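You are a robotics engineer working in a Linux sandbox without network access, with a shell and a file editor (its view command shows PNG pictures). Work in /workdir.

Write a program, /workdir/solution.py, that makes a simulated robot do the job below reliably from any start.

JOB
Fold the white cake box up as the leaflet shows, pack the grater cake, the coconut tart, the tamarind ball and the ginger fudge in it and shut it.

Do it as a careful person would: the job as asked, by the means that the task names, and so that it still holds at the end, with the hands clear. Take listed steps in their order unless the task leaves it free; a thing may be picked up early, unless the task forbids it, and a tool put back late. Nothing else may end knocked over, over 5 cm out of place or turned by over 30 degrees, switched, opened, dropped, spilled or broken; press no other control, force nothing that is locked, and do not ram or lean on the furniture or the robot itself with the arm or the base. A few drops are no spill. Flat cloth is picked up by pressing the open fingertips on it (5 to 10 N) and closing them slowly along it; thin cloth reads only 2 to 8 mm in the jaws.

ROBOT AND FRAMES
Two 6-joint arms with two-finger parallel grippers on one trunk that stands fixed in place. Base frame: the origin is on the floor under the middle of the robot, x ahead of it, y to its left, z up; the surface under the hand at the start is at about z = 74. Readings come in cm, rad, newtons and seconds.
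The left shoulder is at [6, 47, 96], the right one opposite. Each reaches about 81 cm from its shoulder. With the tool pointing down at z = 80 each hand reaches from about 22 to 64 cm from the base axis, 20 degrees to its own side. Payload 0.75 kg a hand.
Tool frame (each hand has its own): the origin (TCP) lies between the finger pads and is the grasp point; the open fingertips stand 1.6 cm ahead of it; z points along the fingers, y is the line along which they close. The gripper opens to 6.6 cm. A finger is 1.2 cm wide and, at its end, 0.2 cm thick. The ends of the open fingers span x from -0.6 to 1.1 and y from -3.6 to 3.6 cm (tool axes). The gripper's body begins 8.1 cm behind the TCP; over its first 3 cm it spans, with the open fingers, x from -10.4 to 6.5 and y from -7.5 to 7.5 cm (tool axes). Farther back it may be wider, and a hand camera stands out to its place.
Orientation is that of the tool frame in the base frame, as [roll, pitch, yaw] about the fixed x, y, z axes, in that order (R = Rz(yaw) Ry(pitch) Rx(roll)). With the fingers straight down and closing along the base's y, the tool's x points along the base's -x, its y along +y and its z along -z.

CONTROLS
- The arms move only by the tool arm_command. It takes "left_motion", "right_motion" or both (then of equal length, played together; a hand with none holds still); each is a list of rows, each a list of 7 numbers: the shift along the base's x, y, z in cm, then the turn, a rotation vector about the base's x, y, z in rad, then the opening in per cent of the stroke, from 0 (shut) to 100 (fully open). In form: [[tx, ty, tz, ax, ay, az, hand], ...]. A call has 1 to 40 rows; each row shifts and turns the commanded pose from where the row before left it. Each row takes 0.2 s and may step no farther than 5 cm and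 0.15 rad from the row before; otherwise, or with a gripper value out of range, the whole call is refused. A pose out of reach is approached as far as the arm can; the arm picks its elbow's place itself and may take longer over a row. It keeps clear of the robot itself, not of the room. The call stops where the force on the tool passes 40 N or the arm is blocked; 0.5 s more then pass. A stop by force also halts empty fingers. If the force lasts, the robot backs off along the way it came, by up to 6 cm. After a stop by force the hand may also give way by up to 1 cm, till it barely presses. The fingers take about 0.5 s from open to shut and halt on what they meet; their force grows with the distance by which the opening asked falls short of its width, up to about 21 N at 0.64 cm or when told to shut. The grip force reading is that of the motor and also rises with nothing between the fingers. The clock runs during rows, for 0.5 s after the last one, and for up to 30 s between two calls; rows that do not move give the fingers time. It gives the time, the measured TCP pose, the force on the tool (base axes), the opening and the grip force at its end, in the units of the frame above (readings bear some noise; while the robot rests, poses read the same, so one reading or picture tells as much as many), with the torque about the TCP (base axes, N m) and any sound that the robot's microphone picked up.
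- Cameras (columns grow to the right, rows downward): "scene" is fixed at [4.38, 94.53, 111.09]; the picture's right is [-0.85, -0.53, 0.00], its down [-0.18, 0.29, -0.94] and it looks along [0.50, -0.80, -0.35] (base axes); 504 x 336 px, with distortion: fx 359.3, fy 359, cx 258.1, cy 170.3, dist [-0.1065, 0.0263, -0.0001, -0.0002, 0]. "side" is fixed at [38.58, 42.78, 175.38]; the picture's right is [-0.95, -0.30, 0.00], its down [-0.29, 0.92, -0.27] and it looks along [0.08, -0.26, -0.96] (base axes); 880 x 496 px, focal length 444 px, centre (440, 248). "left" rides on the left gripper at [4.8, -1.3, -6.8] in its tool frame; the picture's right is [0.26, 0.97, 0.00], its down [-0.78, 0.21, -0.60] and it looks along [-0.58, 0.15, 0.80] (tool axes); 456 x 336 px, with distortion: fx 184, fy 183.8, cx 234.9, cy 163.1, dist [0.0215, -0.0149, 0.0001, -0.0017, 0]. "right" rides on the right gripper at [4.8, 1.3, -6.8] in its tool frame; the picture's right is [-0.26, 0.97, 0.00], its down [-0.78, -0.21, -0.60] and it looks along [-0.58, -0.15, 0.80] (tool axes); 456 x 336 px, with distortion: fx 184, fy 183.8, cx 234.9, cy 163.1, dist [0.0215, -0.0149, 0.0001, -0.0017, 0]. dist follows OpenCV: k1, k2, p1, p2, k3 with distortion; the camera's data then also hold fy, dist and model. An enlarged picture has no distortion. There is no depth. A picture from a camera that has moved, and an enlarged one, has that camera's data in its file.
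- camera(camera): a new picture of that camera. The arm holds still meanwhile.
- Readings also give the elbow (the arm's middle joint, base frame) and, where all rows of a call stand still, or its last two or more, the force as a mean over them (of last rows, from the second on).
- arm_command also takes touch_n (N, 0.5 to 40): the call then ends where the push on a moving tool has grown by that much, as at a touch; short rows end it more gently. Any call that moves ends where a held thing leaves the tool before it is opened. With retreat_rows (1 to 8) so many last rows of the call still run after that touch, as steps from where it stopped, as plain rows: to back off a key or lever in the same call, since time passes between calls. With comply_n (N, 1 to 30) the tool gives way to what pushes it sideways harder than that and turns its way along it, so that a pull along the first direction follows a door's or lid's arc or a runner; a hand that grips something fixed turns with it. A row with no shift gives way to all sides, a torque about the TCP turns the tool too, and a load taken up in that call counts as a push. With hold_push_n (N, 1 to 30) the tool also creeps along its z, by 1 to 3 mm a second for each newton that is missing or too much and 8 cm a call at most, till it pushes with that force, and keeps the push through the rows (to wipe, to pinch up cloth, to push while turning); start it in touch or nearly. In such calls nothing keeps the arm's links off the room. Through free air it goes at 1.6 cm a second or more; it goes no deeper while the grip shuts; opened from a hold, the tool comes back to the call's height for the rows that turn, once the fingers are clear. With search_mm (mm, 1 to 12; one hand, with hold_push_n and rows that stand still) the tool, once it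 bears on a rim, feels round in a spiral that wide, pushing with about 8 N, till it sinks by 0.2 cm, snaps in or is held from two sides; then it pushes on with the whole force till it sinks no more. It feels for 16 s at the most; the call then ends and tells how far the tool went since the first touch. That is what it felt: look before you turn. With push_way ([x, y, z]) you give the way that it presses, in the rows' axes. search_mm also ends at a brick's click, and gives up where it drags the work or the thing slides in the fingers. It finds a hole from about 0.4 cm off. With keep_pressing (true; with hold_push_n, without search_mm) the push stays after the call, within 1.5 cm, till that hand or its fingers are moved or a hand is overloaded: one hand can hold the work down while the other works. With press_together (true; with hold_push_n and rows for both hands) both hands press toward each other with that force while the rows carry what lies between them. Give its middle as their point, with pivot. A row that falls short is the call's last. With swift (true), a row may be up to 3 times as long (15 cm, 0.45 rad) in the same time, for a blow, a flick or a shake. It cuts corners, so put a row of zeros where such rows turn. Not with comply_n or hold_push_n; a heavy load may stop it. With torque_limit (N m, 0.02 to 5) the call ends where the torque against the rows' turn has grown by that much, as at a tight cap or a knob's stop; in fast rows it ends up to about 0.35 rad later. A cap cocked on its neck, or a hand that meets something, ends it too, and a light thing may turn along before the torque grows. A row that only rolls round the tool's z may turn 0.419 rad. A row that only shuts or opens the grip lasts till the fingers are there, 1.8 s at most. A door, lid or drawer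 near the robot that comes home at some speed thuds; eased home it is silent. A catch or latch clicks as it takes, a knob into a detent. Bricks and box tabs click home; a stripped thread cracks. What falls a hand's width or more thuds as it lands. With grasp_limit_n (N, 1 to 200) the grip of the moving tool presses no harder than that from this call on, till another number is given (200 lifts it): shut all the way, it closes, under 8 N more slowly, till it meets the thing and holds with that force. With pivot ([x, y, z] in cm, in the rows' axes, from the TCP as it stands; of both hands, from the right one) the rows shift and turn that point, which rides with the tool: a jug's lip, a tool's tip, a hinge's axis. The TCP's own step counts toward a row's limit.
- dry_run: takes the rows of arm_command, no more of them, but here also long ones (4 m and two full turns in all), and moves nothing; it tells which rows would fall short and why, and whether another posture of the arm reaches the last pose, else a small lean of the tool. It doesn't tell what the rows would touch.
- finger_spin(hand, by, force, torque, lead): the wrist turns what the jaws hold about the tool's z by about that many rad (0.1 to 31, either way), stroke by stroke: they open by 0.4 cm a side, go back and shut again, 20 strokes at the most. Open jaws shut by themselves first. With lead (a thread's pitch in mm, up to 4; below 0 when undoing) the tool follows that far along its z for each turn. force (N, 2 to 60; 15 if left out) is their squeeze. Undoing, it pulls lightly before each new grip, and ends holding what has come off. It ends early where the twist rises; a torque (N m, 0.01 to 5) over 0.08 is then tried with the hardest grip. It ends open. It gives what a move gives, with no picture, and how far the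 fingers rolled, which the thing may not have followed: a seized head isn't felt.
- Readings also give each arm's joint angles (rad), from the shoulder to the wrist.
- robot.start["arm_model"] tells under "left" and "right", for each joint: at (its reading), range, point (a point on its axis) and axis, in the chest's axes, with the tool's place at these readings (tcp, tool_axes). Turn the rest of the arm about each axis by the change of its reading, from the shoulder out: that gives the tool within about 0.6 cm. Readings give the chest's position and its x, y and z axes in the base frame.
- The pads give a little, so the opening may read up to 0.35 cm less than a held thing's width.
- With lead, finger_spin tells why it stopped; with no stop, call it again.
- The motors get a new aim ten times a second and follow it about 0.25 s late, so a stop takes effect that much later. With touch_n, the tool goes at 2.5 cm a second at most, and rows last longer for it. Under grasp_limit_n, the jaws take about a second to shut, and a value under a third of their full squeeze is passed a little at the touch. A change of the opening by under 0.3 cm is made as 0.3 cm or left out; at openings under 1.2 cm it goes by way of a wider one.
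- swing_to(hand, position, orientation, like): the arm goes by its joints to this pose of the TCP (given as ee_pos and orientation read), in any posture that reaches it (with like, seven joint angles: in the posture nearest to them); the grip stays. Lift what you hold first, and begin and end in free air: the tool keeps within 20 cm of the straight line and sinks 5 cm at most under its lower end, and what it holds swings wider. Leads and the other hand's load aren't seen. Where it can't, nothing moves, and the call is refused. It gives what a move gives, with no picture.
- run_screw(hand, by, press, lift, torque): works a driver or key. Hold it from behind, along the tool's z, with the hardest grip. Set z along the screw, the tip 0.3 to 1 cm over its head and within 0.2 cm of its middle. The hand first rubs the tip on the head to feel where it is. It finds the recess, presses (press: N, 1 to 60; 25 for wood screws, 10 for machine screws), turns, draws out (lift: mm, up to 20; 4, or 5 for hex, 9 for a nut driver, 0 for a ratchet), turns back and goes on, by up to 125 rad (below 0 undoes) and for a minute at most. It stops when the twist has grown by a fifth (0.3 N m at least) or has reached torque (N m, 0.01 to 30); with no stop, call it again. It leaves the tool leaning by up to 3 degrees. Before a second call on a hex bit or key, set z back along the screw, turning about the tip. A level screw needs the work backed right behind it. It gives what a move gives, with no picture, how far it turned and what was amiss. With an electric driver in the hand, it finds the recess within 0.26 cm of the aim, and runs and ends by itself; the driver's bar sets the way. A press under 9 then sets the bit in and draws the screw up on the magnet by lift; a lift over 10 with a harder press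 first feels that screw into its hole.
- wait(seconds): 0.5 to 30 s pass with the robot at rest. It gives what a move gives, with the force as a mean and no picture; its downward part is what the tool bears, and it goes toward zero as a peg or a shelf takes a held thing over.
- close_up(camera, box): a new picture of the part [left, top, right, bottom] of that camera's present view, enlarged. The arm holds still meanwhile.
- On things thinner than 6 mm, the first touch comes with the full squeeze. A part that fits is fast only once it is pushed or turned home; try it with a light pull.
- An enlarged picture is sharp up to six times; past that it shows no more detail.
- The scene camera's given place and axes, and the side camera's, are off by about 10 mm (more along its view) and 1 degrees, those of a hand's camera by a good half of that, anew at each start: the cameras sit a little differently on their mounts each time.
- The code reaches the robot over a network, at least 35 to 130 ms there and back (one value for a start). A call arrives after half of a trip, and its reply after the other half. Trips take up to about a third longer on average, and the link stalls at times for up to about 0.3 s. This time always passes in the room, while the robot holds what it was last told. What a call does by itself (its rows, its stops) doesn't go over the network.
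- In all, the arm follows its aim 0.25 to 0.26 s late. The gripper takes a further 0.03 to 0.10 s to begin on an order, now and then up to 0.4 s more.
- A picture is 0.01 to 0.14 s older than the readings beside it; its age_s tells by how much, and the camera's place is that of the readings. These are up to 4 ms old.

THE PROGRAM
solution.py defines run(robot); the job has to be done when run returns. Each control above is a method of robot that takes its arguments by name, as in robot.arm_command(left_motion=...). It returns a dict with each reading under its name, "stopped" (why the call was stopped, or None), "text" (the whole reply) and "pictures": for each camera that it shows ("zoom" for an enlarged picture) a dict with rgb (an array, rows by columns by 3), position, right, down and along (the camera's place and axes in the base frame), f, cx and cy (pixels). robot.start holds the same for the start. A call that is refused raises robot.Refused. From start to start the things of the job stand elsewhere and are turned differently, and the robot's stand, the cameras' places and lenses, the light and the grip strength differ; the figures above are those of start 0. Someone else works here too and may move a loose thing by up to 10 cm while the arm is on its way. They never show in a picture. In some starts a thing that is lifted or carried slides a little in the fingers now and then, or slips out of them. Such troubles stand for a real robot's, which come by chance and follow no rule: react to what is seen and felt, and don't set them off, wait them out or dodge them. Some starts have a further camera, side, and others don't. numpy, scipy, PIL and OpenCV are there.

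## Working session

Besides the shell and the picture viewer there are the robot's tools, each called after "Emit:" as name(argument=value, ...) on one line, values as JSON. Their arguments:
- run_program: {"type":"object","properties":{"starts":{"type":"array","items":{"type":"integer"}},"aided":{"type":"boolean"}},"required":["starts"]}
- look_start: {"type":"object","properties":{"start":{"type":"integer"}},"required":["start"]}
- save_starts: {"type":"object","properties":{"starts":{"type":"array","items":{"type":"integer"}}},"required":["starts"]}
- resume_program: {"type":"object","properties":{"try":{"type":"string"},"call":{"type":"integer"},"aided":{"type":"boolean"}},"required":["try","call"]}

Start 0 reads:
time_s: 0.0
left_ee_pos: [32.92, 13.05, 98.81]
left_orientation: [3.133, -0.009, 3.141]
left_ft_force: [-0.1, -0.8, -0.6]
left_wrist_torque: [0.06, 0.02, 0.01]
left_width: 6.6
left_grasp_force: 0.0
left_joint angles: [0.901, 0.276, 0.0, 1.443, 0.002, 1.435, 0.899]
left_elbow: [14.61, 36.08, 123.19]
right_ee_pos: [34.03, -9.76, 99.07]
right_orientation: [-3.133, -0.007, -3.14]
right_ft_force: [1.0, -0.6, -0.2]
right_wrist_torque: [0.03, -0.02, -0.01]
right_width: 6.6
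right_grasp_force: 0.0
right_joint angles: [0.925, 0.391, 0.0, 1.262, 0.0, 1.501, 0.923]
right_elbow: [16.2, -33.51, 121.5]
chest position: [0.01, -0.01, 95.98]
chest axes: [[1.0, 0.0004, 0.0], [-0.0004, 1.0, 0.0], [0.0, 0.0, 1.0]]
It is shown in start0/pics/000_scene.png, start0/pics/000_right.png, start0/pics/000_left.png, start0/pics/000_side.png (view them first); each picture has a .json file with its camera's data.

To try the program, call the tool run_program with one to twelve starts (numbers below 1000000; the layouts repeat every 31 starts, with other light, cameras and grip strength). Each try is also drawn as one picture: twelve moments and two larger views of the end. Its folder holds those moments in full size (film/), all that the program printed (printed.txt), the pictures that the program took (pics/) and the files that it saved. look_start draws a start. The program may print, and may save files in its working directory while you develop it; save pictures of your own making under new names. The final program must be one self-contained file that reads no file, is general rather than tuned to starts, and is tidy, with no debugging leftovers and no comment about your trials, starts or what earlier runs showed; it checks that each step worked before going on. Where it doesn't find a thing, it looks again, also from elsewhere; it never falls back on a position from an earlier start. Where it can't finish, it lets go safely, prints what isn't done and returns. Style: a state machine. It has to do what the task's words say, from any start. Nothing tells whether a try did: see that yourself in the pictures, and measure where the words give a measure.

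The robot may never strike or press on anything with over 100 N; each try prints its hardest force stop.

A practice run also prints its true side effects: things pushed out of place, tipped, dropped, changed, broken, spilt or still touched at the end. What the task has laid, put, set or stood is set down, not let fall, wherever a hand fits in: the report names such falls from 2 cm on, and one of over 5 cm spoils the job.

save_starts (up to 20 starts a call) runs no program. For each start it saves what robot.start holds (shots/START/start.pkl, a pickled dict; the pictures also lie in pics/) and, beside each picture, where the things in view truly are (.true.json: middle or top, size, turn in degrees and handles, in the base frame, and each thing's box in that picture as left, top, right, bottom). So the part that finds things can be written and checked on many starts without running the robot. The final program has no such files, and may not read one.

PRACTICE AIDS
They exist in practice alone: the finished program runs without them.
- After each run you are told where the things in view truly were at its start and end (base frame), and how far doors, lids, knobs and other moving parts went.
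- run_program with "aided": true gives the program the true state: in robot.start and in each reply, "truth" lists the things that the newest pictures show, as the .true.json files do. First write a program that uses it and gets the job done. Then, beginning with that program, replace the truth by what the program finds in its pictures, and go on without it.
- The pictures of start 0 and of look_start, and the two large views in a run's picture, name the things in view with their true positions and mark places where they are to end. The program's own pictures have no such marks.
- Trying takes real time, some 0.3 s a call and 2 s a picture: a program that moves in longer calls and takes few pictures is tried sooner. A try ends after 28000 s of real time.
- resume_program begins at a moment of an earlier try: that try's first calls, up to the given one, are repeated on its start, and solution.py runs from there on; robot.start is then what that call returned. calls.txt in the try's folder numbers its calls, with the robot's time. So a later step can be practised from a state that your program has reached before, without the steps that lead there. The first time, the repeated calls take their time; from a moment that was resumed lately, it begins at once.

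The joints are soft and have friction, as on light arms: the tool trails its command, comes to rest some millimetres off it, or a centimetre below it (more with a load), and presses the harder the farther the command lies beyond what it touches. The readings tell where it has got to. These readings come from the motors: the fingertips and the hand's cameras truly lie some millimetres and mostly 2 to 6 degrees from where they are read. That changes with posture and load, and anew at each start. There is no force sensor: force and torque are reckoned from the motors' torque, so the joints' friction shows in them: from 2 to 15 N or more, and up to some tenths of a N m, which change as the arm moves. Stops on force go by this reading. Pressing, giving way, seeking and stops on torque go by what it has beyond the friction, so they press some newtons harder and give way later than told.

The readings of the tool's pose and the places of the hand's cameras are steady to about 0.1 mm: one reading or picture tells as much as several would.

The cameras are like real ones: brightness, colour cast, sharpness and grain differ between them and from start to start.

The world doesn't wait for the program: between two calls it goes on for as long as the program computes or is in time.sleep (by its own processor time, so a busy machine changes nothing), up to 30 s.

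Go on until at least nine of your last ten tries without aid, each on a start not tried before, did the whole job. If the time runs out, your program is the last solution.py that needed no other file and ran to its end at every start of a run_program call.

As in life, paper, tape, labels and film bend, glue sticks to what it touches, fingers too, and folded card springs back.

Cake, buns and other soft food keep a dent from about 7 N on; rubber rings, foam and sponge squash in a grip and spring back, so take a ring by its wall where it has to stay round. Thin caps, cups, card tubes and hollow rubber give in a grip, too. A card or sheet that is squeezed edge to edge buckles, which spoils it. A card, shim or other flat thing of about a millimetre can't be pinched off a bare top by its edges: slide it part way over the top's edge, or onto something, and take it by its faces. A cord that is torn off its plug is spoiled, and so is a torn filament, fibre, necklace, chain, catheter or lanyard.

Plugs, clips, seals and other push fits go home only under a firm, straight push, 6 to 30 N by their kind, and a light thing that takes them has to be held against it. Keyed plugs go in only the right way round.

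```bash
cd /workdir; ls -laR . | head -50; for f in start0/pics/*.json; do echo $f; cat $f; echo; done; nproc; free -g; python3 -c "import numpy, scipy, cv2, PIL; print(numpy.__version__, scipy.__version__, cv2.__version__, PIL.__version__)"; pip list 2>/dev/null
```

```text
.:
total 16
drwxr-xr-x  4 agent agent 4096 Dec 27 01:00 .
drwxr-xr-x 22 root  root  4096 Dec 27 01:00 ..
drwxr-xr-x  2 agent agent 4096 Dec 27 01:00 pics
drwxr-xr-x  3 agent agent 4096 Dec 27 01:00 start0

./pics:
total 8
drwxr-xr-x 2 agent agent 4096 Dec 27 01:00 .
drwxr-xr-x 4 agent agent 4096 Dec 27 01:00 ..

./start0:
total 12
drwxr-xr-x 3 agent agent 4096 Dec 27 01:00 .
drwxr-xr-x 4 agent agent 4096 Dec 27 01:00 ..
drwxr-xr-x 2 agent agent 4096 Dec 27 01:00 pics

./start0/pics:
total 1396
drwxr-xr-x 2 agent agent   4096 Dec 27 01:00 .
drwxr-xr-x 3 agent agent   4096 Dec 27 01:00 ..
-rw-r--r-- 1 agent agent    275 Jan  1  1970 000_left.json
-rw-r--r-- 1 agent agent 242245 Jan  1  1970 000_left.png
-rw-r--r-- 1 agent agent    277 Jan  1  1970 000_right.json
-rw-r--r-- 1 agent agent 246169 Jan  1  1970 000_right.png
-rw-r--r-- 1 agent agent    275 Jan  1  1970 000_scene.json
-rw-r--r-- 1 agent agent 252644 Jan  1  1970 000_scene.png
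-rw-r--r-- 1 agent agent    196 Jan  1  1970 000_side.json
-rw-r--r-- 1 agent agent 652695 Jan  1  1970 000_side.png
start0/pics/000_left.json
{"position": [28.14, 11.76, 105.67], "right": [-0.2566, 0.9665, 0.0106], "down": [0.7804, 0.2007, 0.5922], "along": [0.5702, 0.1602, -0.8058], "f": 184.0, "cx": 234.9, "cy": 163.1, "fy": 183.8, "dist": [0.0215, -0.0149, 0.0001, -0.0017, 0], "model": "radial", "age_s": 0.022}
start0/pics/000_right.json
{"position": [29.32, -8.46, 105.87], "right": [0.2538, 0.9672, -0.0099], "down": [0.7794, -0.1984, 0.5944], "along": [0.5729, -0.1585, -0.8041], "f": 184.0, "cx": 234.9, "cy": 163.1, "fy": 183.8, "dist": [0.0215, -0.0149, 0.0001, -0.0017, 0], "model": "radial", "age_s": 0.032}
start0/pics/000_scene.json
{"position": [4.38, 94.53, 111.09], "right": [-0.8482, -0.5297, 0.0], "down": [-0.184, 0.2946, -0.9377], "along": [0.4967, -0.7954, -0.3474], "f": 359.3, "cx": 258.1, "cy": 170.3, "fy": 359.0, "dist": [-0.1065, 0.0263, -0.0001, -0.0002, 0], "model": "radial", "age_s": 0.042}
start0/pics/000_side.json
{"position": [38.58, 42.78, 175.38], "right": [-0.9525, -0.3047, 0.0], "down": [-0.2932, 0.9165, -0.2723], "along": [0.083, -0.2593, -0.9622], "f": 443.9, "cx": 440.0, "cy": 248.0, "age_s": 0.095}
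2
               total        used        free      shared  buff/cache   available
Mem:               3           0           3           0           0           3
Swap:              0           0           0
2.3.5 1.16.1 4.12.0 12.3.0
```

View /workdir/start0/pics/000_scene.png

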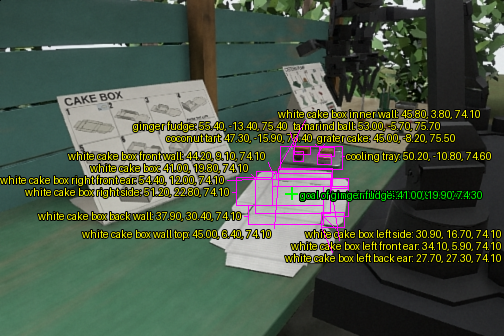

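View /workdir/start0/pics/000_side.png

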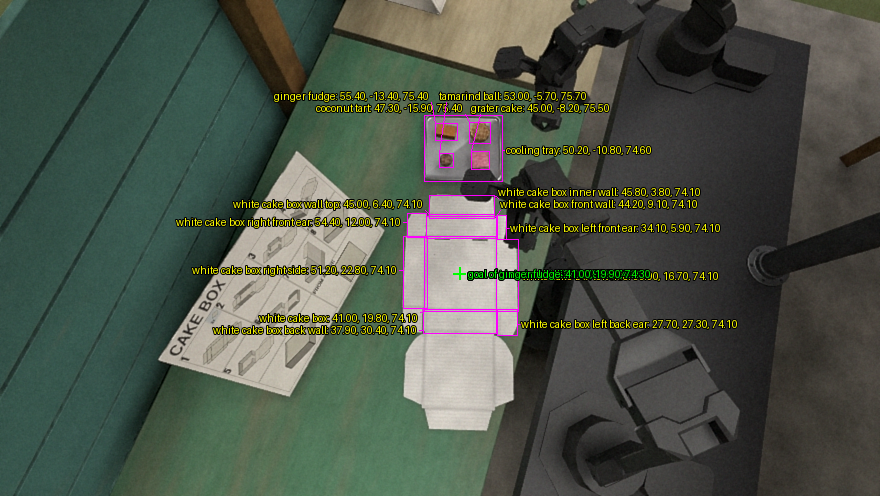

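View /workdir/start0/pics/000_left.png

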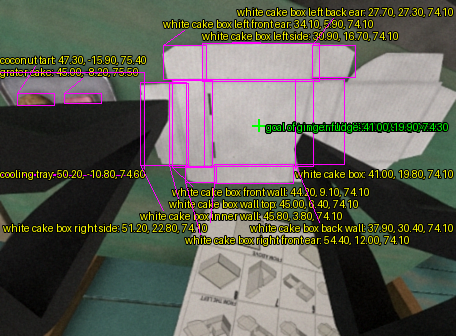

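View /workdir/start0/pics/000_right.png

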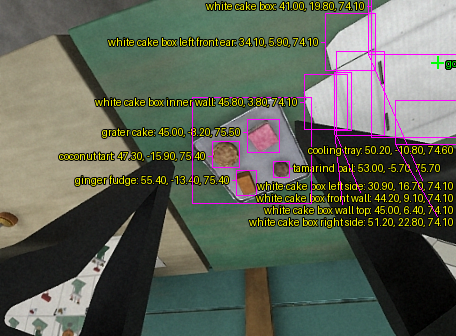

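Emit:
save_starts(starts=[0,1,2,3,4,5,6,7,8,9,10,11,12,13,14,15,16,17,18,19])

```text
shots/0: start.pkl, pics/000_scene.true.json, pics/000_right.true.json, pics/000_left.true.json, pics/000_side.true.json
shots/1: start.pkl, pics/000_scene.true.json, pics/000_right.true.json, pics/000_left.true.json, pics/000_side.true.json
shots/2: start.pkl, pics/000_scene.true.json, pics/000_right.true.json, pics/000_left.true.json, pics/000_side.true.json
shots/3: start.pkl, pics/000_scene.true.json, pics/000_right.true.json, pics/000_left.true.json, pics/000_side.true.json
shots/4: start.pkl, pics/000_scene.true.json, pics/000_right.true.json, pics/000_left.true.json, pics/000_side.true.json
shots/5: start.pkl, pics/000_scene.true.json, pics/000_right.true.json, pics/000_left.true.json, pics/000_side.true.json
shots/6: start.pkl, pics/000_scene.true.json, pics/000_right.true.json, pics/000_left.true.json, pics/000_side.true.json
shots/7: start.pkl, pics/000_scene.true.json, pics/000_right.true.json, pics/000_left.true.json, pics/000_side.true.json
shots/8: start.pkl, pics/000_scene.true.json, pics/000_right.true.json, pics/000_left.true.json, pics/000_side.true.json
shots/9: start.pkl, pics/000_scene.true.json, pics/000_right.true.json, pics/000_left.true.json, pics/000_side.true.json
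shots/10: start.pkl, pics/000_scene.true.json, pics/000_right.true.json, pics/000_left.true.json, pics/000_side.true.json
shots/11: start.pkl, pics/000_scene.true.json, pics/000_right.true.json, pics/000_left.true.json, pics/000_side.true.json
shots/12: start.pkl, pics/000_scene.true.json, pics/000_right.true.json, pics/000_left.true.json, pics/000_side.true.json
shots/13: start.pkl, pics/000_scene.true.json, pics/000_right.true.json, pics/000_left.true.json, pics/000_side.true.json
shots/14: start.pkl, pics/000_scene.true.json, pics/000_right.true.json, pics/000_left.true.json, pics/000_side.true.json
shots/15: start.pkl, pics/000_scene.true.json, pics/000_right.true.json, pics/000_left.true.json, pics/000_side.true.json
shots/16: start.pkl, pics/000_scene.true.json, pics/000_right.true.json, pics/000_left.true.json, pics/000_side.true.json
shots/17: start.pkl, pics/000_scene.true.json, pics/000_right.true.json, pics/000_left.true.json, pics/000_side.true.json
shots/18: start.pkl, pics/000_scene.true.json, pics/000_right.true.json, pics/000_left.true.json, pics/000_side.true.json
shots/19: start.pkl, pics/000_scene.true.json, pics/000_right.true.json, pics/000_left.true.json, pics/000_side.true.json
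```

```bash
cd /workdir; ls -R shots/0; cat shots/0/pics/000_side.true.json; echo; python3 -c "
import pickle
s=pickle.load(open('shots/0/start.pkl','rb'))
for k,v in s.items():
    if k=='pictures':
        for c,p in v.items(): print(c,{a:(b if a!='rgb' else b.shape) for a,b in p.items()})
    else: print(k,repr(v))
"
```

```text
shots/0:
pics
start.pkl

shots/0/pics:
000_left.json
000_left.png
000_left.true.json
000_right.json
000_right.png
000_right.true.json
000_scene.json
000_scene.png
000_scene.true.json
000_side.json
000_side.png
000_side.true.json
{"time_s": 0.0, "things": [{"name": "white cake box", "centre": [41.0, 19.8, 74.1], "size": [16.3, 17.3, 0.3], "yaw": 17.0, "tilt": 0, "foot_top_z": [74.0, 74.3], "box": [424, 236, 496, 311]}, {"name": "grater cake", "centre": [45.0, -8.2, 75.5], "size": [4.2, 4.2, 2.2], "yaw": -69.0, "tilt": 0, "foot_top_z": [74.4, 76.6], "box": [471, 151, 489, 169]}, {"name": "white cake box inside", "top": [41.0, 19.9, 74.3], "size": [13.6, 13.6], "yaw": 17.0}, {"name": "coconut tart", "centre": [47.3, -15.9, 75.4], "size": [5.1, 5.1, 2.1], "yaw": -73.0, "tilt": 0, "foot_top_z": [74.4, 76.5], "box": [469, 122, 490, 143]}, {"name": "tamarind ball", "centre": [53.0, -5.7, 75.7], "size": [3.3, 3.3, 2.6], "yaw": -73.0, "tilt": 0, "foot_top_z": [74.4, 77.0], "box": [439, 153, 453, 167]}, {"name": "ginger fudge", "centre": [55.4, -13.4, 75.4], "size": [5.0, 3.0, 2.0], "yaw": 7.0, "tilt": 0, "foot_top_z": [74.4, 76.4], "box": [435, 123, 457, 140]}, {"name": "white cake box left side", "centre": [30.9, 16.7, 74.1], "moves": "turns", "axis": [-0.29, 0.96, 0.0], "pivot": [33.2, 17.4, 74.1], "now": 0.0, "shut_open": [90.0, 0.0], "box": [496, 239, 518, 311]}, {"name": "white cake box left front ear", "centre": [34.1, 5.9, 74.1], "handles": [[35.7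, 4.0, 74.1]], "moves": "turns", "axis": [-0.96, -0.29, 0.0], "pivot": [33.2, 8.7, 74.1], "now": -0.0, "shut_open": [90.0, 0.0], "box": [497, 215, 506, 239]}, {"name": "white cake box front wall", "centre": [44.2, 9.1, 74.1], "moves": "turns", "axis": [-0.96, -0.29, 0.0], "pivot": [43.5, 11.5, 74.1], "now": -0.0, "shut_open": [90.0, 0.0], "box": [426, 216, 496, 238]}, {"name": "white cake box wall top", "centre": [45.0, 6.4, 74.1], "moves": "turns", "axis": [-0.96, -0.29, 0.0], "pivot": [44.9, 6.8, 74.1], "now": -0.0, "shut_open": [90.0, 0.0], "box": [429, 214, 494, 218]}, {"name": "white cake box left back ear", "centre": [27.7, 27.3, 74.1], "handles": [[28.1, 29.6, 74.1]], "moves": "turns", "axis": [0.96, 0.29, 0.0], "pivot": [28.4, 24.7, 74.1], "now": 0.0, "shut_open": [90.0, 0.0], "box": [497, 309, 517, 335]}, {"name": "cooling tray", "centre": [50.2, -10.8, 74.6], "size": [18.0, 19.0, 1.2], "yaw": -73.0, "tilt": 0, "foot_top_z": [74.0, 75.2], "box": [424, 115, 502, 181]}, {"name": "white cake box inner wall", "centre": [45.8, 3.8, 74.1], "handles": [[46.3, 2.2, 74.1]], "moves": "turns", "axis": [-0.96, -0.29, 0.0], "pivot": [45.1, 6.1, 74.1], "now": 0.0, "shut_open": [90.0, 0.0], "box": [429, 195, 494, 216]}, {"name": "white cake box back wall", "centre": [37.9, 30.4, 74.1], "moves": "turns", "axis": [0.96, 0.29, 0.0], "pivot": [38.6, 28.0, 74.1], "now": -0.0, "shut_open": [90.0, 0.0], "box": [423, 309, 496, 333]}, {"name": "white cake box right side", "centre": [51.2, 22.8, 74.1], "moves": "turns", "axis": [0.29, -0.96, 0.0], "pivot": [48.9, 22.1, 74.1], "now": 0.0, "shut_open": [90.0, 0.0], "box": [403, 236, 427, 308]}, {"name": "white cake box right front ear", "centre": [54.4, 12.0, 74.1], "handles": [[54.7, 9.7, 74.1]], "moves": "turns", "axis": [-0.96, -0.29,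 0.0], "pivot": [53.7, 14.8, 74.1], "now": -0.0, "shut_open": [90.0, 0.0], "box": [407, 213, 426, 237]}]}
stopped None
text 'time_s: 0.0\nleft_ee_pos: [32.92, 13.05, 98.81]\nleft_orientation: [3.133, -0.009, 3.141]\nleft_ft_force: [-0.1, -0.8, -0.6]\nleft_wrist_torque: [0.06, 0.02, 0.01]\nleft_width: 6.6\nleft_grasp_force: 0.0\nleft_joint angles: [0.901, 0.276, 0.0, 1.443, 0.002, 1.435, 0.899]\nleft_elbow: [14.61, 36.08, 123.19]\nright_ee_pos: [34.03, -9.76, 99.07]\nright_orientation: [-3.133, -0.007, -3.14]\nright_ft_force: [1.0, -0.6, -0.2]\nright_wrist_torque: [0.03, -0.02, -0.01]\nright_width: 6.6\nright_grasp_force: 0.0\nright_joint angles: [0.925, 0.391, 0.0, 1.262, 0.0, 1.501, 0.923]\nright_elbow: [16.2, -33.51, 121.5]\nchest position: [0.01, -0.01, 95.98]\nchest axes: [[1.0, 0.0004, 0.0], [-0.0004, 1.0, 0.0], [0.0, 0.0, 1.0]]'
time_s 0.0
left_ee_pos [32.92, 13.05, 98.81]
left_orientation [3.133, -0.009, 3.141]
left_ft_force [-0.1, -0.8, -0.6]
left_wrist_torque [0.06, 0.02, 0.01]
left_width 6.6
left_grasp_force 0.0
left_joint angles [0.901, 0.276, 0.0, 1.443, 0.002, 1.435, 0.899]
left_elbow [14.61, 36.08, 123.19]
right_ee_pos [34.03, -9.76, 99.07]
right_orientation [-3.133, -0.007, -3.14]
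right_ft_force [1.0, -0.6, -0.2]
right_wrist_torque [0.03, -0.02, -0.01]
right_width 6.6
right_grasp_force 0.0
right_joint angles [0.925, 0.391, 0.0, 1.262, 0.0, 1.501, 0.923]
right_elbow [16.2, -33.51, 121.5]
chest position [0.01, -0.01, 95.98]
chest axes [[1.0, 0.0004, 0.0], [-0.0004, 1.0, 0.0], [0.0, 0.0, 1.0]]
scene {'position': array([  4.38,  94.53, 111.09]), 'right': array([-0.8482, -0.5297,  0.    ]), 'down': array([-0.184 ,  0.2946, -0.9377]), 'along': array([ 0.4967, -0.7954, -0.3474]), 'f': 359.3, 'cx': 258.1, 'cy': 170.3, 'fy': 359.0, 'dist': array([-1.065e-01,  2.630e-02, -1.000e-04, -2.000e-04,  0.000e+00]), 'model': 'radial', 'age_s': 0.042, 'rgb': (336, 504, 3)}
right {'position': array([ 29.32,  -8.46, 105.87]), 'right': array([ 0.2538,  0.9672, -0.0099]), 'down': array([ 0.7794, -0.1984,  0.5944]), 'along': array([ 0.5729, -0.1585, -0.8041]), 'f': 184.0, 'cx': 234.9, 'cy': 163.1, 'fy': 183.8, 'dist': array([ 0.0215, -0.0149,  0.0001, -0.0017,  0.    ]), 'model': 'radial', 'age_s': 0.032, 'rgb': (336, 456, 3)}
left {'position': array([ 28.14,  11.76, 105.67]), 'right': array([-0.2566,  0.9665,  0.0106]), 'down': array([0.7804, 0.2007, 0.5922]), 'along': array([ 0.5702,  0.1602, -0.8058]), 'f': 184.0, 'cx': 234.9, 'cy': 163.1, 'fy': 183.8, 'dist': array([ 0.0215, -0.0149,  0.0001, -0.0017,  0.    ]), 'model': 'radial', 'age_s': 0.022, 'rgb': (336, 456, 3)}
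side {'position': array([ 38.58,  42.78, 175.38]), 'right': array([-0.9525, -0.3047,  0.    ]), 'down': array([-0.2932,  0.9165, -0.2723]), 'along': array([ 0.083 , -0.2593, -0.9622]), 'f': 443.9, 'cx': 440.0, 'cy': 248.0, 'age_s': 0.095, 'rgb': (496, 880, 3)}
arm_model {'left': {'at': [0.90007, 0.27611, 0.0, 1.44339, 0.00209, 1.43501, 0.8985], 'range': [[-3.05433, 3.05433], [-1.81514, 1.22173], [0.0, 0.0], [0.03491, 3.10669], [-3.05433, 3.05433], [-1.8326, 2.19911], [-3.05433, 3.05433]], 'point': [[6.0, 47.0, -4.8], [6.0, 47.0, 0.0], [6.0, 47.0, 0.0], [14.64, 36.11, 27.24], [26.94, 20.61, 24.28], [33.09, 12.86, 22.8], [32.99, 12.96, 12.32]], 'axis': [[0.0, 0.0, -1.0], [0.7834, 0.6216, 0.0], [0.0, 0.0, 0.0], [0.7834, 0.6216, 0.0], [-0.6147, 0.7747, 0.1481], [0.7832, 0.6218, -0.002], [0.0096, -0.0089, 0.9999]], 'slides': [False, False, False, False, False, False, False], 'tcp': [32.9, 13.04, 2.82], 'tool_axes': [[-1.0, 0.0005, 0.0089], [0.0006, 1.0, 0.0089], [-0.0089, 0.0089, -0.9999]]}, 'right': {'at': [0.92572, 0.39026, 0.0, 1.2617, 0.00017, 1.50098, 0.92363], 'range': [[-3.05433, 3.05433], [-1.81514, 1.22173], [0.0, 0.0], [0.03491, 3.10669], [-3.05433, 3.05433], [-1.8326, 2.19911], [-3.05433, 3.05433]], 'point': [[6.0, -47.0, -4.81], [6.0, -47.0, 0.0], [6.0, -47.0, 0.0], [16.17, -33.48, 25.48], [28.16, -17.55, 23.86], [34.15, -9.59, 23.05], [34.08, -9.68, 12.57]], 'axis': [[0.0, 0.0, 1.0], [-0.799, 0.6013, 0.0], [0.0, 0.0, 0.0], [-0.799, 0.6013, 0.0], [0.5993, 0.7964, -0.081], [-0.799, 0.6013, 0.0002], [-0.007, -0.009, -0.9999]], 'slides': [False, False, False, False, False, False, False], 'tcp': [34.02, -9.77, 3.07], 'tool_axes': [[-1.0, -0.0013, 0.0062], [-0.0014, 1.0, -0.0089], [-0.0062, -0.0089, -0.9999]]}}
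```

```bash
cd /workdir; mkdir -p tools view; cat > tools/mont.py <<'E'
import pickle,sys,numpy as np,cv2
from PIL import Image
def mont(ims,cols,labels=None):
    h=max(i.shape[0] for i in ims); w=max(i.shape[1] for i in ims)
    rows=(len(ims)+cols-1)//cols
    out=np.zeros((rows*h,cols*w,3),np.uint8)
    for k,i in enumerate(ims):
        i=i.copy()
        if labels: cv2.putText(i,str(labels[k]),(4,18),cv2.FONT_HERSHEY_SIMPLEX,0.6,(255,255,0),2)
        out[k//cols*h:k//cols*h+i.shape[0],k%cols*w:k%cols*w+i.shape[1]]=i
    return out
E
python3 -c "
import sys; sys.path.insert(0,'tools')
from mont import *
import json
S=[pickle.load(open(f'shots/{i}/start.pkl','rb')) for i in range(20)]
for c in ['side','scene','left','right']:
    for a in (0,):
        ims=[s[c]['rgb'] for s in S]
        if c=='side': ims=[cv2.resize(i,None,fx=.55,fy=.55,interpolation=cv2.INTER_AREA) for i in ims]
        Image.fromarray(mont(ims,4,list(range(20)))).save(f'view/m_{c}.png')
for i in range(20):
    T={}
    for c in ['side','scene','left','right']:
        for t in json.load(open(f'shots/{i}/pics/000_{c}.true.json'))['things']: T[t['name']]=t
    print(i,[ (n,T[n]['centre'],T[n].get('size'),T[n].get('yaw')) for n in ['white cake box','cooling tray'] if n in T], S[i]['left_ee_pos'],S[i]['right_ee_pos'],S[i]['chest position'], S[i]['side']['position'])
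    print('    ',[ (n,T[n]['centre'],T[n].get('size'),T[n].get('yaw')) for n in T if 'white' not in n and n!='cooling tray'])
"
```

```text
Traceback (most recent call last):
  File "<string>", line 8, in <module>
    ims=[s[c]['rgb'] for s in S]
         ~^^^
KeyError: 'side'
```

View /workdir/view/m_side.png

```text
The path /workdir/view/m_side.png does not exist. Please provide a valid path.
```

View /workdir/view/m_scene.png

```text
The path /workdir/view/m_scene.png does not exist. Please provide a valid path.
```

```bash
cd /workdir; python3 -c "
import sys,os; sys.path.insert(0,'tools')
from mont import *
import json
S=[pickle.load(open(f'shots/{i}/start.pkl','rb')) for i in range(20)]
for c in ['side','scene','left','right']:
        ids=[i for i in range(20) if c in S[i]]
        ims=[S[i][c]['rgb'] for i in ids]
        if c=='side': ims=[cv2.resize(i,None,fx=.55,fy=.55,interpolation=cv2.INTER_AREA) for i in ims]
        Image.fromarray(mont(ims,4,ids)).save(f'view/m_{c}.png')
for i in range(20):
    T={}
    for c in ['side','scene','left','right']:
        if c not in S[i]: continue
        for t in json.load(open(f'shots/{i}/pics/000_{c}.true.json'))['things']: T[t['name']]=t
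    print(i,[ (n,T[n]['centre'],T[n].get('size'),T[n].get('yaw')) for n in ['white cake box','cooling tray'] if n in T], S[i]['left_ee_pos'],S[i]['right_ee_pos'],S[i]['chest position'], 'side' in S[i])
    print('    ',[ (n,T[n]['centre'],T[n].get('size'),T[n].get('yaw')) for n in T if 'white' not in n and n!='cooling tray'])
"; ls shots/*/pics | head -60
```

```text
shots/0/pics:
000_left.json
000_left.png
000_left.true.json
000_right.json
000_right.png
000_right.true.json
000_scene.json
000_scene.png
000_scene.true.json
000_side.json
000_side.png
000_side.true.json

shots/1/pics:
000_left.json
000_left.png
000_left.true.json
000_right.json
000_right.png
000_right.true.json
000_scene.json
000_scene.png
000_scene.true.json
000_side.json
000_side.png
000_side.true.json

shots/10/pics:
000_left.json
000_left.png
000_left.true.json
000_right.json
000_right.png
000_right.true.json
000_scene.json
000_scene.png
000_scene.true.json
000_side.json
000_side.png
000_side.true.json

shots/11/pics:
000_left.json
000_left.png
000_left.true.json
000_right.json
000_right.png
000_right.true.json
000_scene.json
000_scene.png
000_scene.true.json
000_side.json
000_side.png
000_side.true.json

shots/12/pics:
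000_left.json
000_left.png
000_left.true.jsonTraceback (most recent call last):
  File "<string>", line 10, in <module>
    Image.fromarray(mont(ims,4,ids)).save(f'view/m_{c}.png')
                    ~~~~^^^^^^^^^^^
  File "/workdir/tools/mont.py", line 4, in mont
    h=max(i.shape[0] for i in ims); w=max(i.shape[1] for i in ims)
ValueError: max() iterable argument is empty
```

View /workdir/view/m_side.png

```text
The path /workdir/view/m_side.png does not exist. Please provide a valid path.
```

View /workdir/view/m_scene.png

```text
The path /workdir/view/m_scene.png does not exist. Please provide a valid path.
```

```bash
cd /workdir; python3 -c "
import sys,os; sys.path.insert(0,'tools')
from mont import *
import json
S=[pickle.load(open(f'shots/{i}/start.pkl','rb')) for i in range(20)]
for c in ['side','scene','left','right']:
        ids=[i for i in range(20) if c in S[i]['pictures']]
        ims=[S[i]['pictures'][c]['rgb'] for i in ids]
        if c=='side': ims=[cv2.resize(i,None,fx=.55,fy=.55,interpolation=cv2.INTER_AREA) for i in ims]
        Image.fromarray(mont(ims,4,ids)).save(f'view/m_{c}.png')
for i in range(20):
    T={}
    for c in ['side','scene','left','right']:
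        if c not in S[i]['pictures']: continue
        for t in json.load(open(f'shots/{i}/pics/000_{c}.true.json'))['things']: T[t['name']]=t
    print(i,[ (n,T[n]['centre'],T[n].get('size'),T[n].get('yaw')) for n in ['white cake box','cooling tray'] if n in T], S[i]['left_ee_pos'],S[i]['right_ee_pos'],S[i]['chest position'], 'side' in S[i]['pictures'])
    print('    ',[ (n,T[n]['centre'],T[n].get('size'),T[n].get('yaw')) for n in T if 'white' not in n and n!='cooling tray'])
"
```

```text
0 [('white cake box', [41.0, 19.8, 74.1], [16.3, 17.3, 0.3], 17.0), ('cooling tray', [50.2, -10.8, 74.6], [18.0, 19.0, 1.2], -73.0)] [32.92, 13.05, 98.81] [34.03, -9.76, 99.07] [0.01, -0.01, 95.98] True
     [('grater cake', [45.0, -8.2, 75.5], [4.2, 4.2, 2.2], -69.0), ('coconut tart', [47.3, -15.9, 75.4], [5.1, 5.1, 2.1], -73.0), ('tamarind ball', [53.0, -5.7, 75.7], [3.3, 3.3, 2.6], -73.0), ('ginger fudge', [55.4, -13.4, 75.4], [5.0, 3.0, 2.0], 7.0)]
1 [('white cake box', [51.3, 27.0, 74.1], [16.3, 17.3, 0.3], 15.0)] [41.67, 31.25, 103.24] [27.46, -9.32, 106.32] [-0.03, 0.01, 96.02] True
     [('grater cake', [50.0, -5.6, 75.5], [4.2, 4.2, 2.2], 148.0), ('coconut tart', [43.5, -0.9, 75.4], [5.1, 5.1, 2.1], 144.0), ('tamarind ball', [45.1, -12.4, 75.7], [3.3, 3.3, 2.6], 144.0), ('ginger fudge', [38.6, -7.7, 75.4], [5.0, 3.0, 2.0], -136.0)]
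2 [('white cake box', [37.5, 20.8, 74.1], [16.3, 17.3, 0.3], -33.0)] [42.13, 23.33, 97.32] [28.14, -7.05, 105.77] [0.01, 0.01, 95.99] True
     [('grater cake', [46.3, -12.5, 75.5], [4.2, 4.2, 2.2], 18.0), ('coconut tart', [54.0, -10.5, 75.4], [5.1, 5.1, 2.1], 14.0), ('tamarind ball', [44.2, -4.4, 75.7], [3.3, 3.3, 2.6], 14.0), ('ginger fudge', [51.9, -2.4, 75.4], [5.0, 3.0, 2.0], 94.0)]
3 [('white cake box', [51.9, 30.7, 74.1], [16.3, 17.3, 0.3], -27.0), ('cooling tray', [50.2, -4.5, 74.6], [18.0, 19.0, 1.2], -142.0)] [37.16, 19.17, 102.59] [33.42, -11.7, 98.84] [0.0, -0.0, 96.02] True
     [('grater cake', [50.8, 1.3, 75.5], [4.2, 4.2, 2.2], -138.0), ('coconut tart', [44.5, -3.6, 75.4], [5.1, 5.1, 2.1], -142.0), ('tamarind ball', [56.0, -5.3, 75.7], [3.3, 3.3, 2.6], -142.0), ('ginger fudge', [49.7, -10.2, 75.4], [5.0, 3.0, 2.0], -62.0)]
4 [('white cake box', [47.5, 29.6, 74.1], [16.3, 17.3, 0.3], -20.0)] [40.07, 24.76, 99.1] [27.36, -9.65, 106.98] [-0.0, -0.01, 96.01] True
     [('grater cake', [51.9, -15.6, 75.5], [4.2, 4.2, 2.2], -52.0), ('coconut tart', [56.4, -22.3, 75.4], [5.1, 5.1, 2.1], -56.0), ('tamarind ball', [58.9, -10.9, 75.7], [3.3, 3.3, 2.6], -56.0), ('ginger fudge', [63.4, -17.5, 75.4], [5.0, 3.0, 2.0], 24.0)]
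5 [('white cake box', [53.5, 33.5, 74.1], [16.3, 17.3, 0.3], 160.0)] [31.15, 16.8, 105.21] [35.15, -68.61, 100.91] [0.01, 0.02, 96.02] True
     [('grater cake', [57.3, -8.4, 75.5], [4.2, 4.2, 2.2], -126.0), ('coconut tart', [52.2, -14.6, 75.4], [5.1, 5.1, 2.1], -130.0), ('tamarind ball', [63.7, -13.8, 75.7], [3.3, 3.3, 2.6], -130.0), ('ginger fudge', [58.6, -20.0, 75.4], [5.0, 3.0, 2.0], -50.0), ('cracked valve', [37.0, -63.0, 75.0], [5.6, 5.6, 2.1], -90.0), ('new valve', [45.0, -72.0, 75.0], [5.6, 5.6, 2.1], -90.0), ('pump piston', [60.0, -80.0, 81.9], [4.6, 4.6, 15.9], -90.0), ('pump head plate', [38.0, -97.0, 74.6], [15.0, 5.8, 1.2], -90.0)]
6 [('white cake box', [40.2, 28.1, 74.1], [16.3, 17.3, 0.3], 16.0), ('cooling tray', [48.5, -10.0, 74.6], [18.0, 19.0, 1.2], 66.0)] [37.47, 18.6, 100.05] [38.52, -16.29, 96.73] [-0.01, -0.01, 96.01] True
     [('grater cake', [50.7, -15.4, 75.5], [4.2, 4.2, 2.2], 70.0), ('coconut tart', [54.0, -8.0, 75.4], [5.1, 5.1, 2.1], 66.0), ('tamarind ball', [43.1, -11.9, 75.7], [3.3, 3.3, 2.6], 66.0), ('ginger fudge', [46.3, -4.6, 75.4], [5.0, 3.0, 2.0], 146.0)]
7 [('white cake box', [51.6, 25.9, 74.1], [16.3, 17.3, 0.3], 1.0), ('cooling tray', [50.5, -6.3, 74.6], [18.0, 19.0, 1.2], -13.0)] [36.83, 19.77, 100.43] [34.75, -6.42, 97.17] [-0.01, 0.01, 95.99] True
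     [('grater cake', [45.7, -9.5, 75.5], [4.2, 4.2, 2.2], -9.0), ('coconut tart', [53.5, -11.2, 75.4], [5.1, 5.1, 2.1], -13.0), ('tamarind ball', [47.6, -1.3, 75.7], [3.3, 3.3, 2.6], -13.0), ('ginger fudge', [55.4, -3.0, 75.4], [5.0, 3.0, 2.0], 67.0)]
8 [('white cake box', [41.5, 30.6, 74.1], [16.3, 17.3, 0.3], 4.0), ('cooling tray', [46.4, -2.8, 74.6], [18.0, 19.0, 1.2], -157.0)] [43.12, 23.67, 96.87] [34.16, -9.36, 102.11] [-0.02, -0.02, 95.99] True
     [('grater cake', [48.4, 2.6, 75.5], [4.2, 4.2, 2.2], -153.0), ('coconut tart', [41.1, -0.5, 75.4], [5.1, 5.1, 2.1], -157.0), ('tamarind ball', [51.7, -5.1, 75.7], [3.3, 3.3, 2.6], -157.0), ('ginger fudge', [44.3, -8.2, 75.4], [5.0, 3.0, 2.0], -77.0)]
9 [('white cake box', [46.6, 28.3, 74.1], [16.3, 17.3, 0.3], -4.0), ('cooling tray', [46.5, -4.2, 74.6], [18.0, 19.0, 1.2], -177.0)] [38.86, 21.95, 99.42] [35.23, -3.59, 100.87] [-0.01, -0.0, 95.98] True
     [('grater cake', [50.3, 0.2, 75.5], [4.2, 4.2, 2.2], -173.0), ('coconut tart', [42.3, -0.2, 75.4], [5.1, 5.1, 2.1], -177.0), ('tamarind ball', [50.7, -8.2, 75.7], [3.3, 3.3, 2.6], -177.0), ('ginger fudge', [42.7, -8.6, 75.4], [5.0, 3.0, 2.0], -97.0)]
10 [('white cake box', [47.7, 29.3, 74.1], [16.3, 17.3, 0.3], 35.0), ('cooling tray', [43.5, -4.4, 74.6], [18.0, 19.0, 1.2], -137.0)] [42.89, 27.64, 103.39] [33.99, -9.84, 100.02] [-0.01, -0.01, 96.01] True
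     [('grater cake', [43.5, 1.4, 75.5], [4.2, 4.2, 2.2], -133.0), ('coconut tart', [37.7, -4.1, 75.4], [5.1, 5.1, 2.1], -137.0), ('tamarind ball', [49.3, -4.7, 75.7], [3.3, 3.3, 2.6], -137.0), ('ginger fudge', [43.5, -10.2, 75.4], [5.0, 3.0, 2.0], -57.0)]
11 [('white cake box', [51.6, 41.8, 74.1], [16.3, 17.3, 0.3], 10.0)] [42.9, 35.85, 97.08] [28.59, -4.93, 107.35] [-0.0, -0.01, 95.97] True
     [('grater cake', [42.9, -8.3, 75.5], [4.2, 4.2, 2.2], -16.0), ('coconut tart', [50.4, -11.1, 75.4], [5.1, 5.1, 2.1], -20.0), ('tamarind ball', [45.8, -0.5, 75.7], [3.3, 3.3, 2.6], -20.0), ('ginger fudge', [53.3, -3.2, 75.4], [5.0, 3.0, 2.0], 60.0)]
12 [('white cake box', [50.3, 23.8, 74.1], [16.3, 17.3, 0.3], -4.0), ('cooling tray', [48.1, -7.6, 74.6], [18.0, 19.0, 1.2], -169.0)] [37.78, 17.96, 99.65] [27.99, -7.52, 107.06] [0.02, 0.0, 96.01] True
     [('grater cake', [51.1, -2.7, 75.5], [4.2, 4.2, 2.2], -165.0), ('coconut tart', [43.3, -4.3, 75.4], [5.1, 5.1, 2.1], -169.0), ('tamarind ball', [52.8, -10.9, 75.7], [3.3, 3.3, 2.6], -169.0), ('ginger fudge', [45.0, -12.5, 75.4], [5.0, 3.0, 2.0], -89.0)]
13 [('white cake box', [54.1, 34.4, 74.1], [16.3, 17.3, 0.3], 2.0), ('cooling tray', [45.5, -1.5, 74.6], [18.0, 19.0, 1.2], -52.0)] [36.26, 20.8, 98.33] [28.37, -6.02, 104.81] [-0.01, 0.01, 95.98] True
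     [('grater cake', [39.7, -1.0, 75.5], [4.2, 4.2, 2.2], -48.0), ('coconut tart', [44.6, -7.2, 75.4], [5.1, 5.1, 2.1], -52.0), ('tamarind ball', [46.3, 4.2, 75.7], [3.3, 3.3, 2.6], -52.0), ('ginger fudge', [51.2, -2.0, 75.4], [5.0, 3.0, 2.0], 28.0)]
14 [('white cake box', [55.5, 33.6, 74.1], [16.3, 17.3, 0.3], 9.0), ('cooling tray', [48.8, -11.5, 74.6], [18.0, 19.0, 1.2], -145.0)] [32.71, 13.69, 104.26] [33.28, -12.08, 100.37] [-0.0, -0.01, 95.99] True
     [('grater cake', [49.6, -5.7, 75.5], [4.2, 4.2, 2.2], -141.0), ('coconut tart', [43.1, -10.4, 75.4], [5.1, 5.1, 2.1], -145.0), ('tamarind ball', [54.4, -12.6, 75.7], [3.3, 3.3, 2.6], -145.0), ('ginger fudge', [47.9, -17.2, 75.4], [5.0, 3.0, 2.0], -65.0)]
15 [('white cake box', [45.3, 21.4, 74.1], [16.3, 17.3, 0.3], -8.0)] [32.57, 13.77, 99.14] [33.48, -70.77, 101.84] [-0.0, -0.0, 95.98] True
     [('grater cake', [56.7, -7.9, 75.5], [4.2, 4.2, 2.2], -102.0), ('coconut tart', [54.5, -15.6, 75.4], [5.1, 5.1, 2.1], -106.0), ('tamarind ball', [64.8, -10.2, 75.7], [3.3, 3.3, 2.6], -106.0), ('ginger fudge', [62.6, -17.9, 75.4], [5.0, 3.0, 2.0], -26.0), ('cracked valve', [37.0, -63.0, 75.0], [5.6, 5.6, 2.1], -90.0), ('new valve', [45.0, -72.0, 75.0], [5.6, 5.6, 2.1], -90.0)]
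16 [('white cake box', [51.6, 31.9, 74.1], [16.3, 17.3, 0.3], -10.0), ('cooling tray', [44.9, -3.3, 74.6], [18.0, 19.0, 1.2], 148.0)] [43.42, 25.18, 100.4] [34.5, -7.91, 103.31] [0.0, 0.0, 96.01] True
     [('grater cake', [50.5, -1.9, 75.5], [4.2, 4.2, 2.2], 152.0), ('coconut tart', [43.7, 2.4, 75.4], [5.1, 5.1, 2.1], 148.0), ('tamarind ball', [46.0, -9.0, 75.7], [3.3, 3.3, 2.6], 148.0), ('ginger fudge', [39.2, -4.7, 75.4], [5.0, 3.0, 2.0], -132.0)]
17 [('white cake box', [39.9, 36.6, 74.1], [16.3, 17.3, 0.3], -8.0), ('cooling tray', [52.8, -0.5, 74.6], [18.0, 19.0, 1.2], 152.0)] [41.51, 41.4, 107.77] [35.23, -2.91, 97.68] [0.03, 0.0, 96.0] True
     [('grater cake', [58.3, 1.3, 75.5], [4.2, 4.2, 2.2], 156.0), ('coconut tart', [51.2, 5.1, 75.4], [5.1, 5.1, 2.1], 152.0), ('tamarind ball', [54.3, -6.1, 75.7], [3.3, 3.3, 2.6], 152.0), ('ginger fudge', [47.3, -2.3, 75.4], [5.0, 3.0, 2.0], -128.0), ('leaflet', [69.5, 40.8, 87.3], [42.0, 19.3, 26.5], -98.0)]
18 [('white cake box', [52.9, 35.3, 74.1], [16.3, 17.3, 0.3], -8.0), ('cooling tray', [50.2, -2.9, 74.6], [18.0, 19.0, 1.2], -164.0)] [40.8, 36.35, 105.43] [28.64, -4.68, 102.57] [-0.02, -0.01, 96.01] True
     [('grater cake', [52.9, 2.2, 75.5], [4.2, 4.2, 2.2], -160.0), ('coconut tart', [45.2, 0.1, 75.4], [5.1, 5.1, 2.1], -164.0), ('tamarind ball', [55.2, -5.9, 75.7], [3.3, 3.3, 2.6], -164.0), ('ginger fudge', [47.5, -8.0, 75.4], [5.0, 3.0, 2.0], -84.0)]
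19 [('white cake box', [54.5, 26.5, 74.1], [16.3, 17.3, 0.3], -25.0), ('cooling tray', [50.1, -7.6, 74.6], [18.0, 19.0, 1.2], 66.0)] [39.72, 22.79, 96.84] [33.59, -11.24, 103.66] [0.01, 0.01, 96.0] True
     [('grater cake', [52.3, -13.0, 75.5], [4.2, 4.2, 2.2], 70.0), ('coconut tart', [55.6, -5.7, 75.4], [5.1, 5.1, 2.1], 66.0), ('tamarind ball', [44.7, -9.6, 75.7], [3.3, 3.3, 2.6], 66.0), ('ginger fudge', [47.9, -2.3, 75.4], [5.0, 3.0, 2.0], 146.0)]
```

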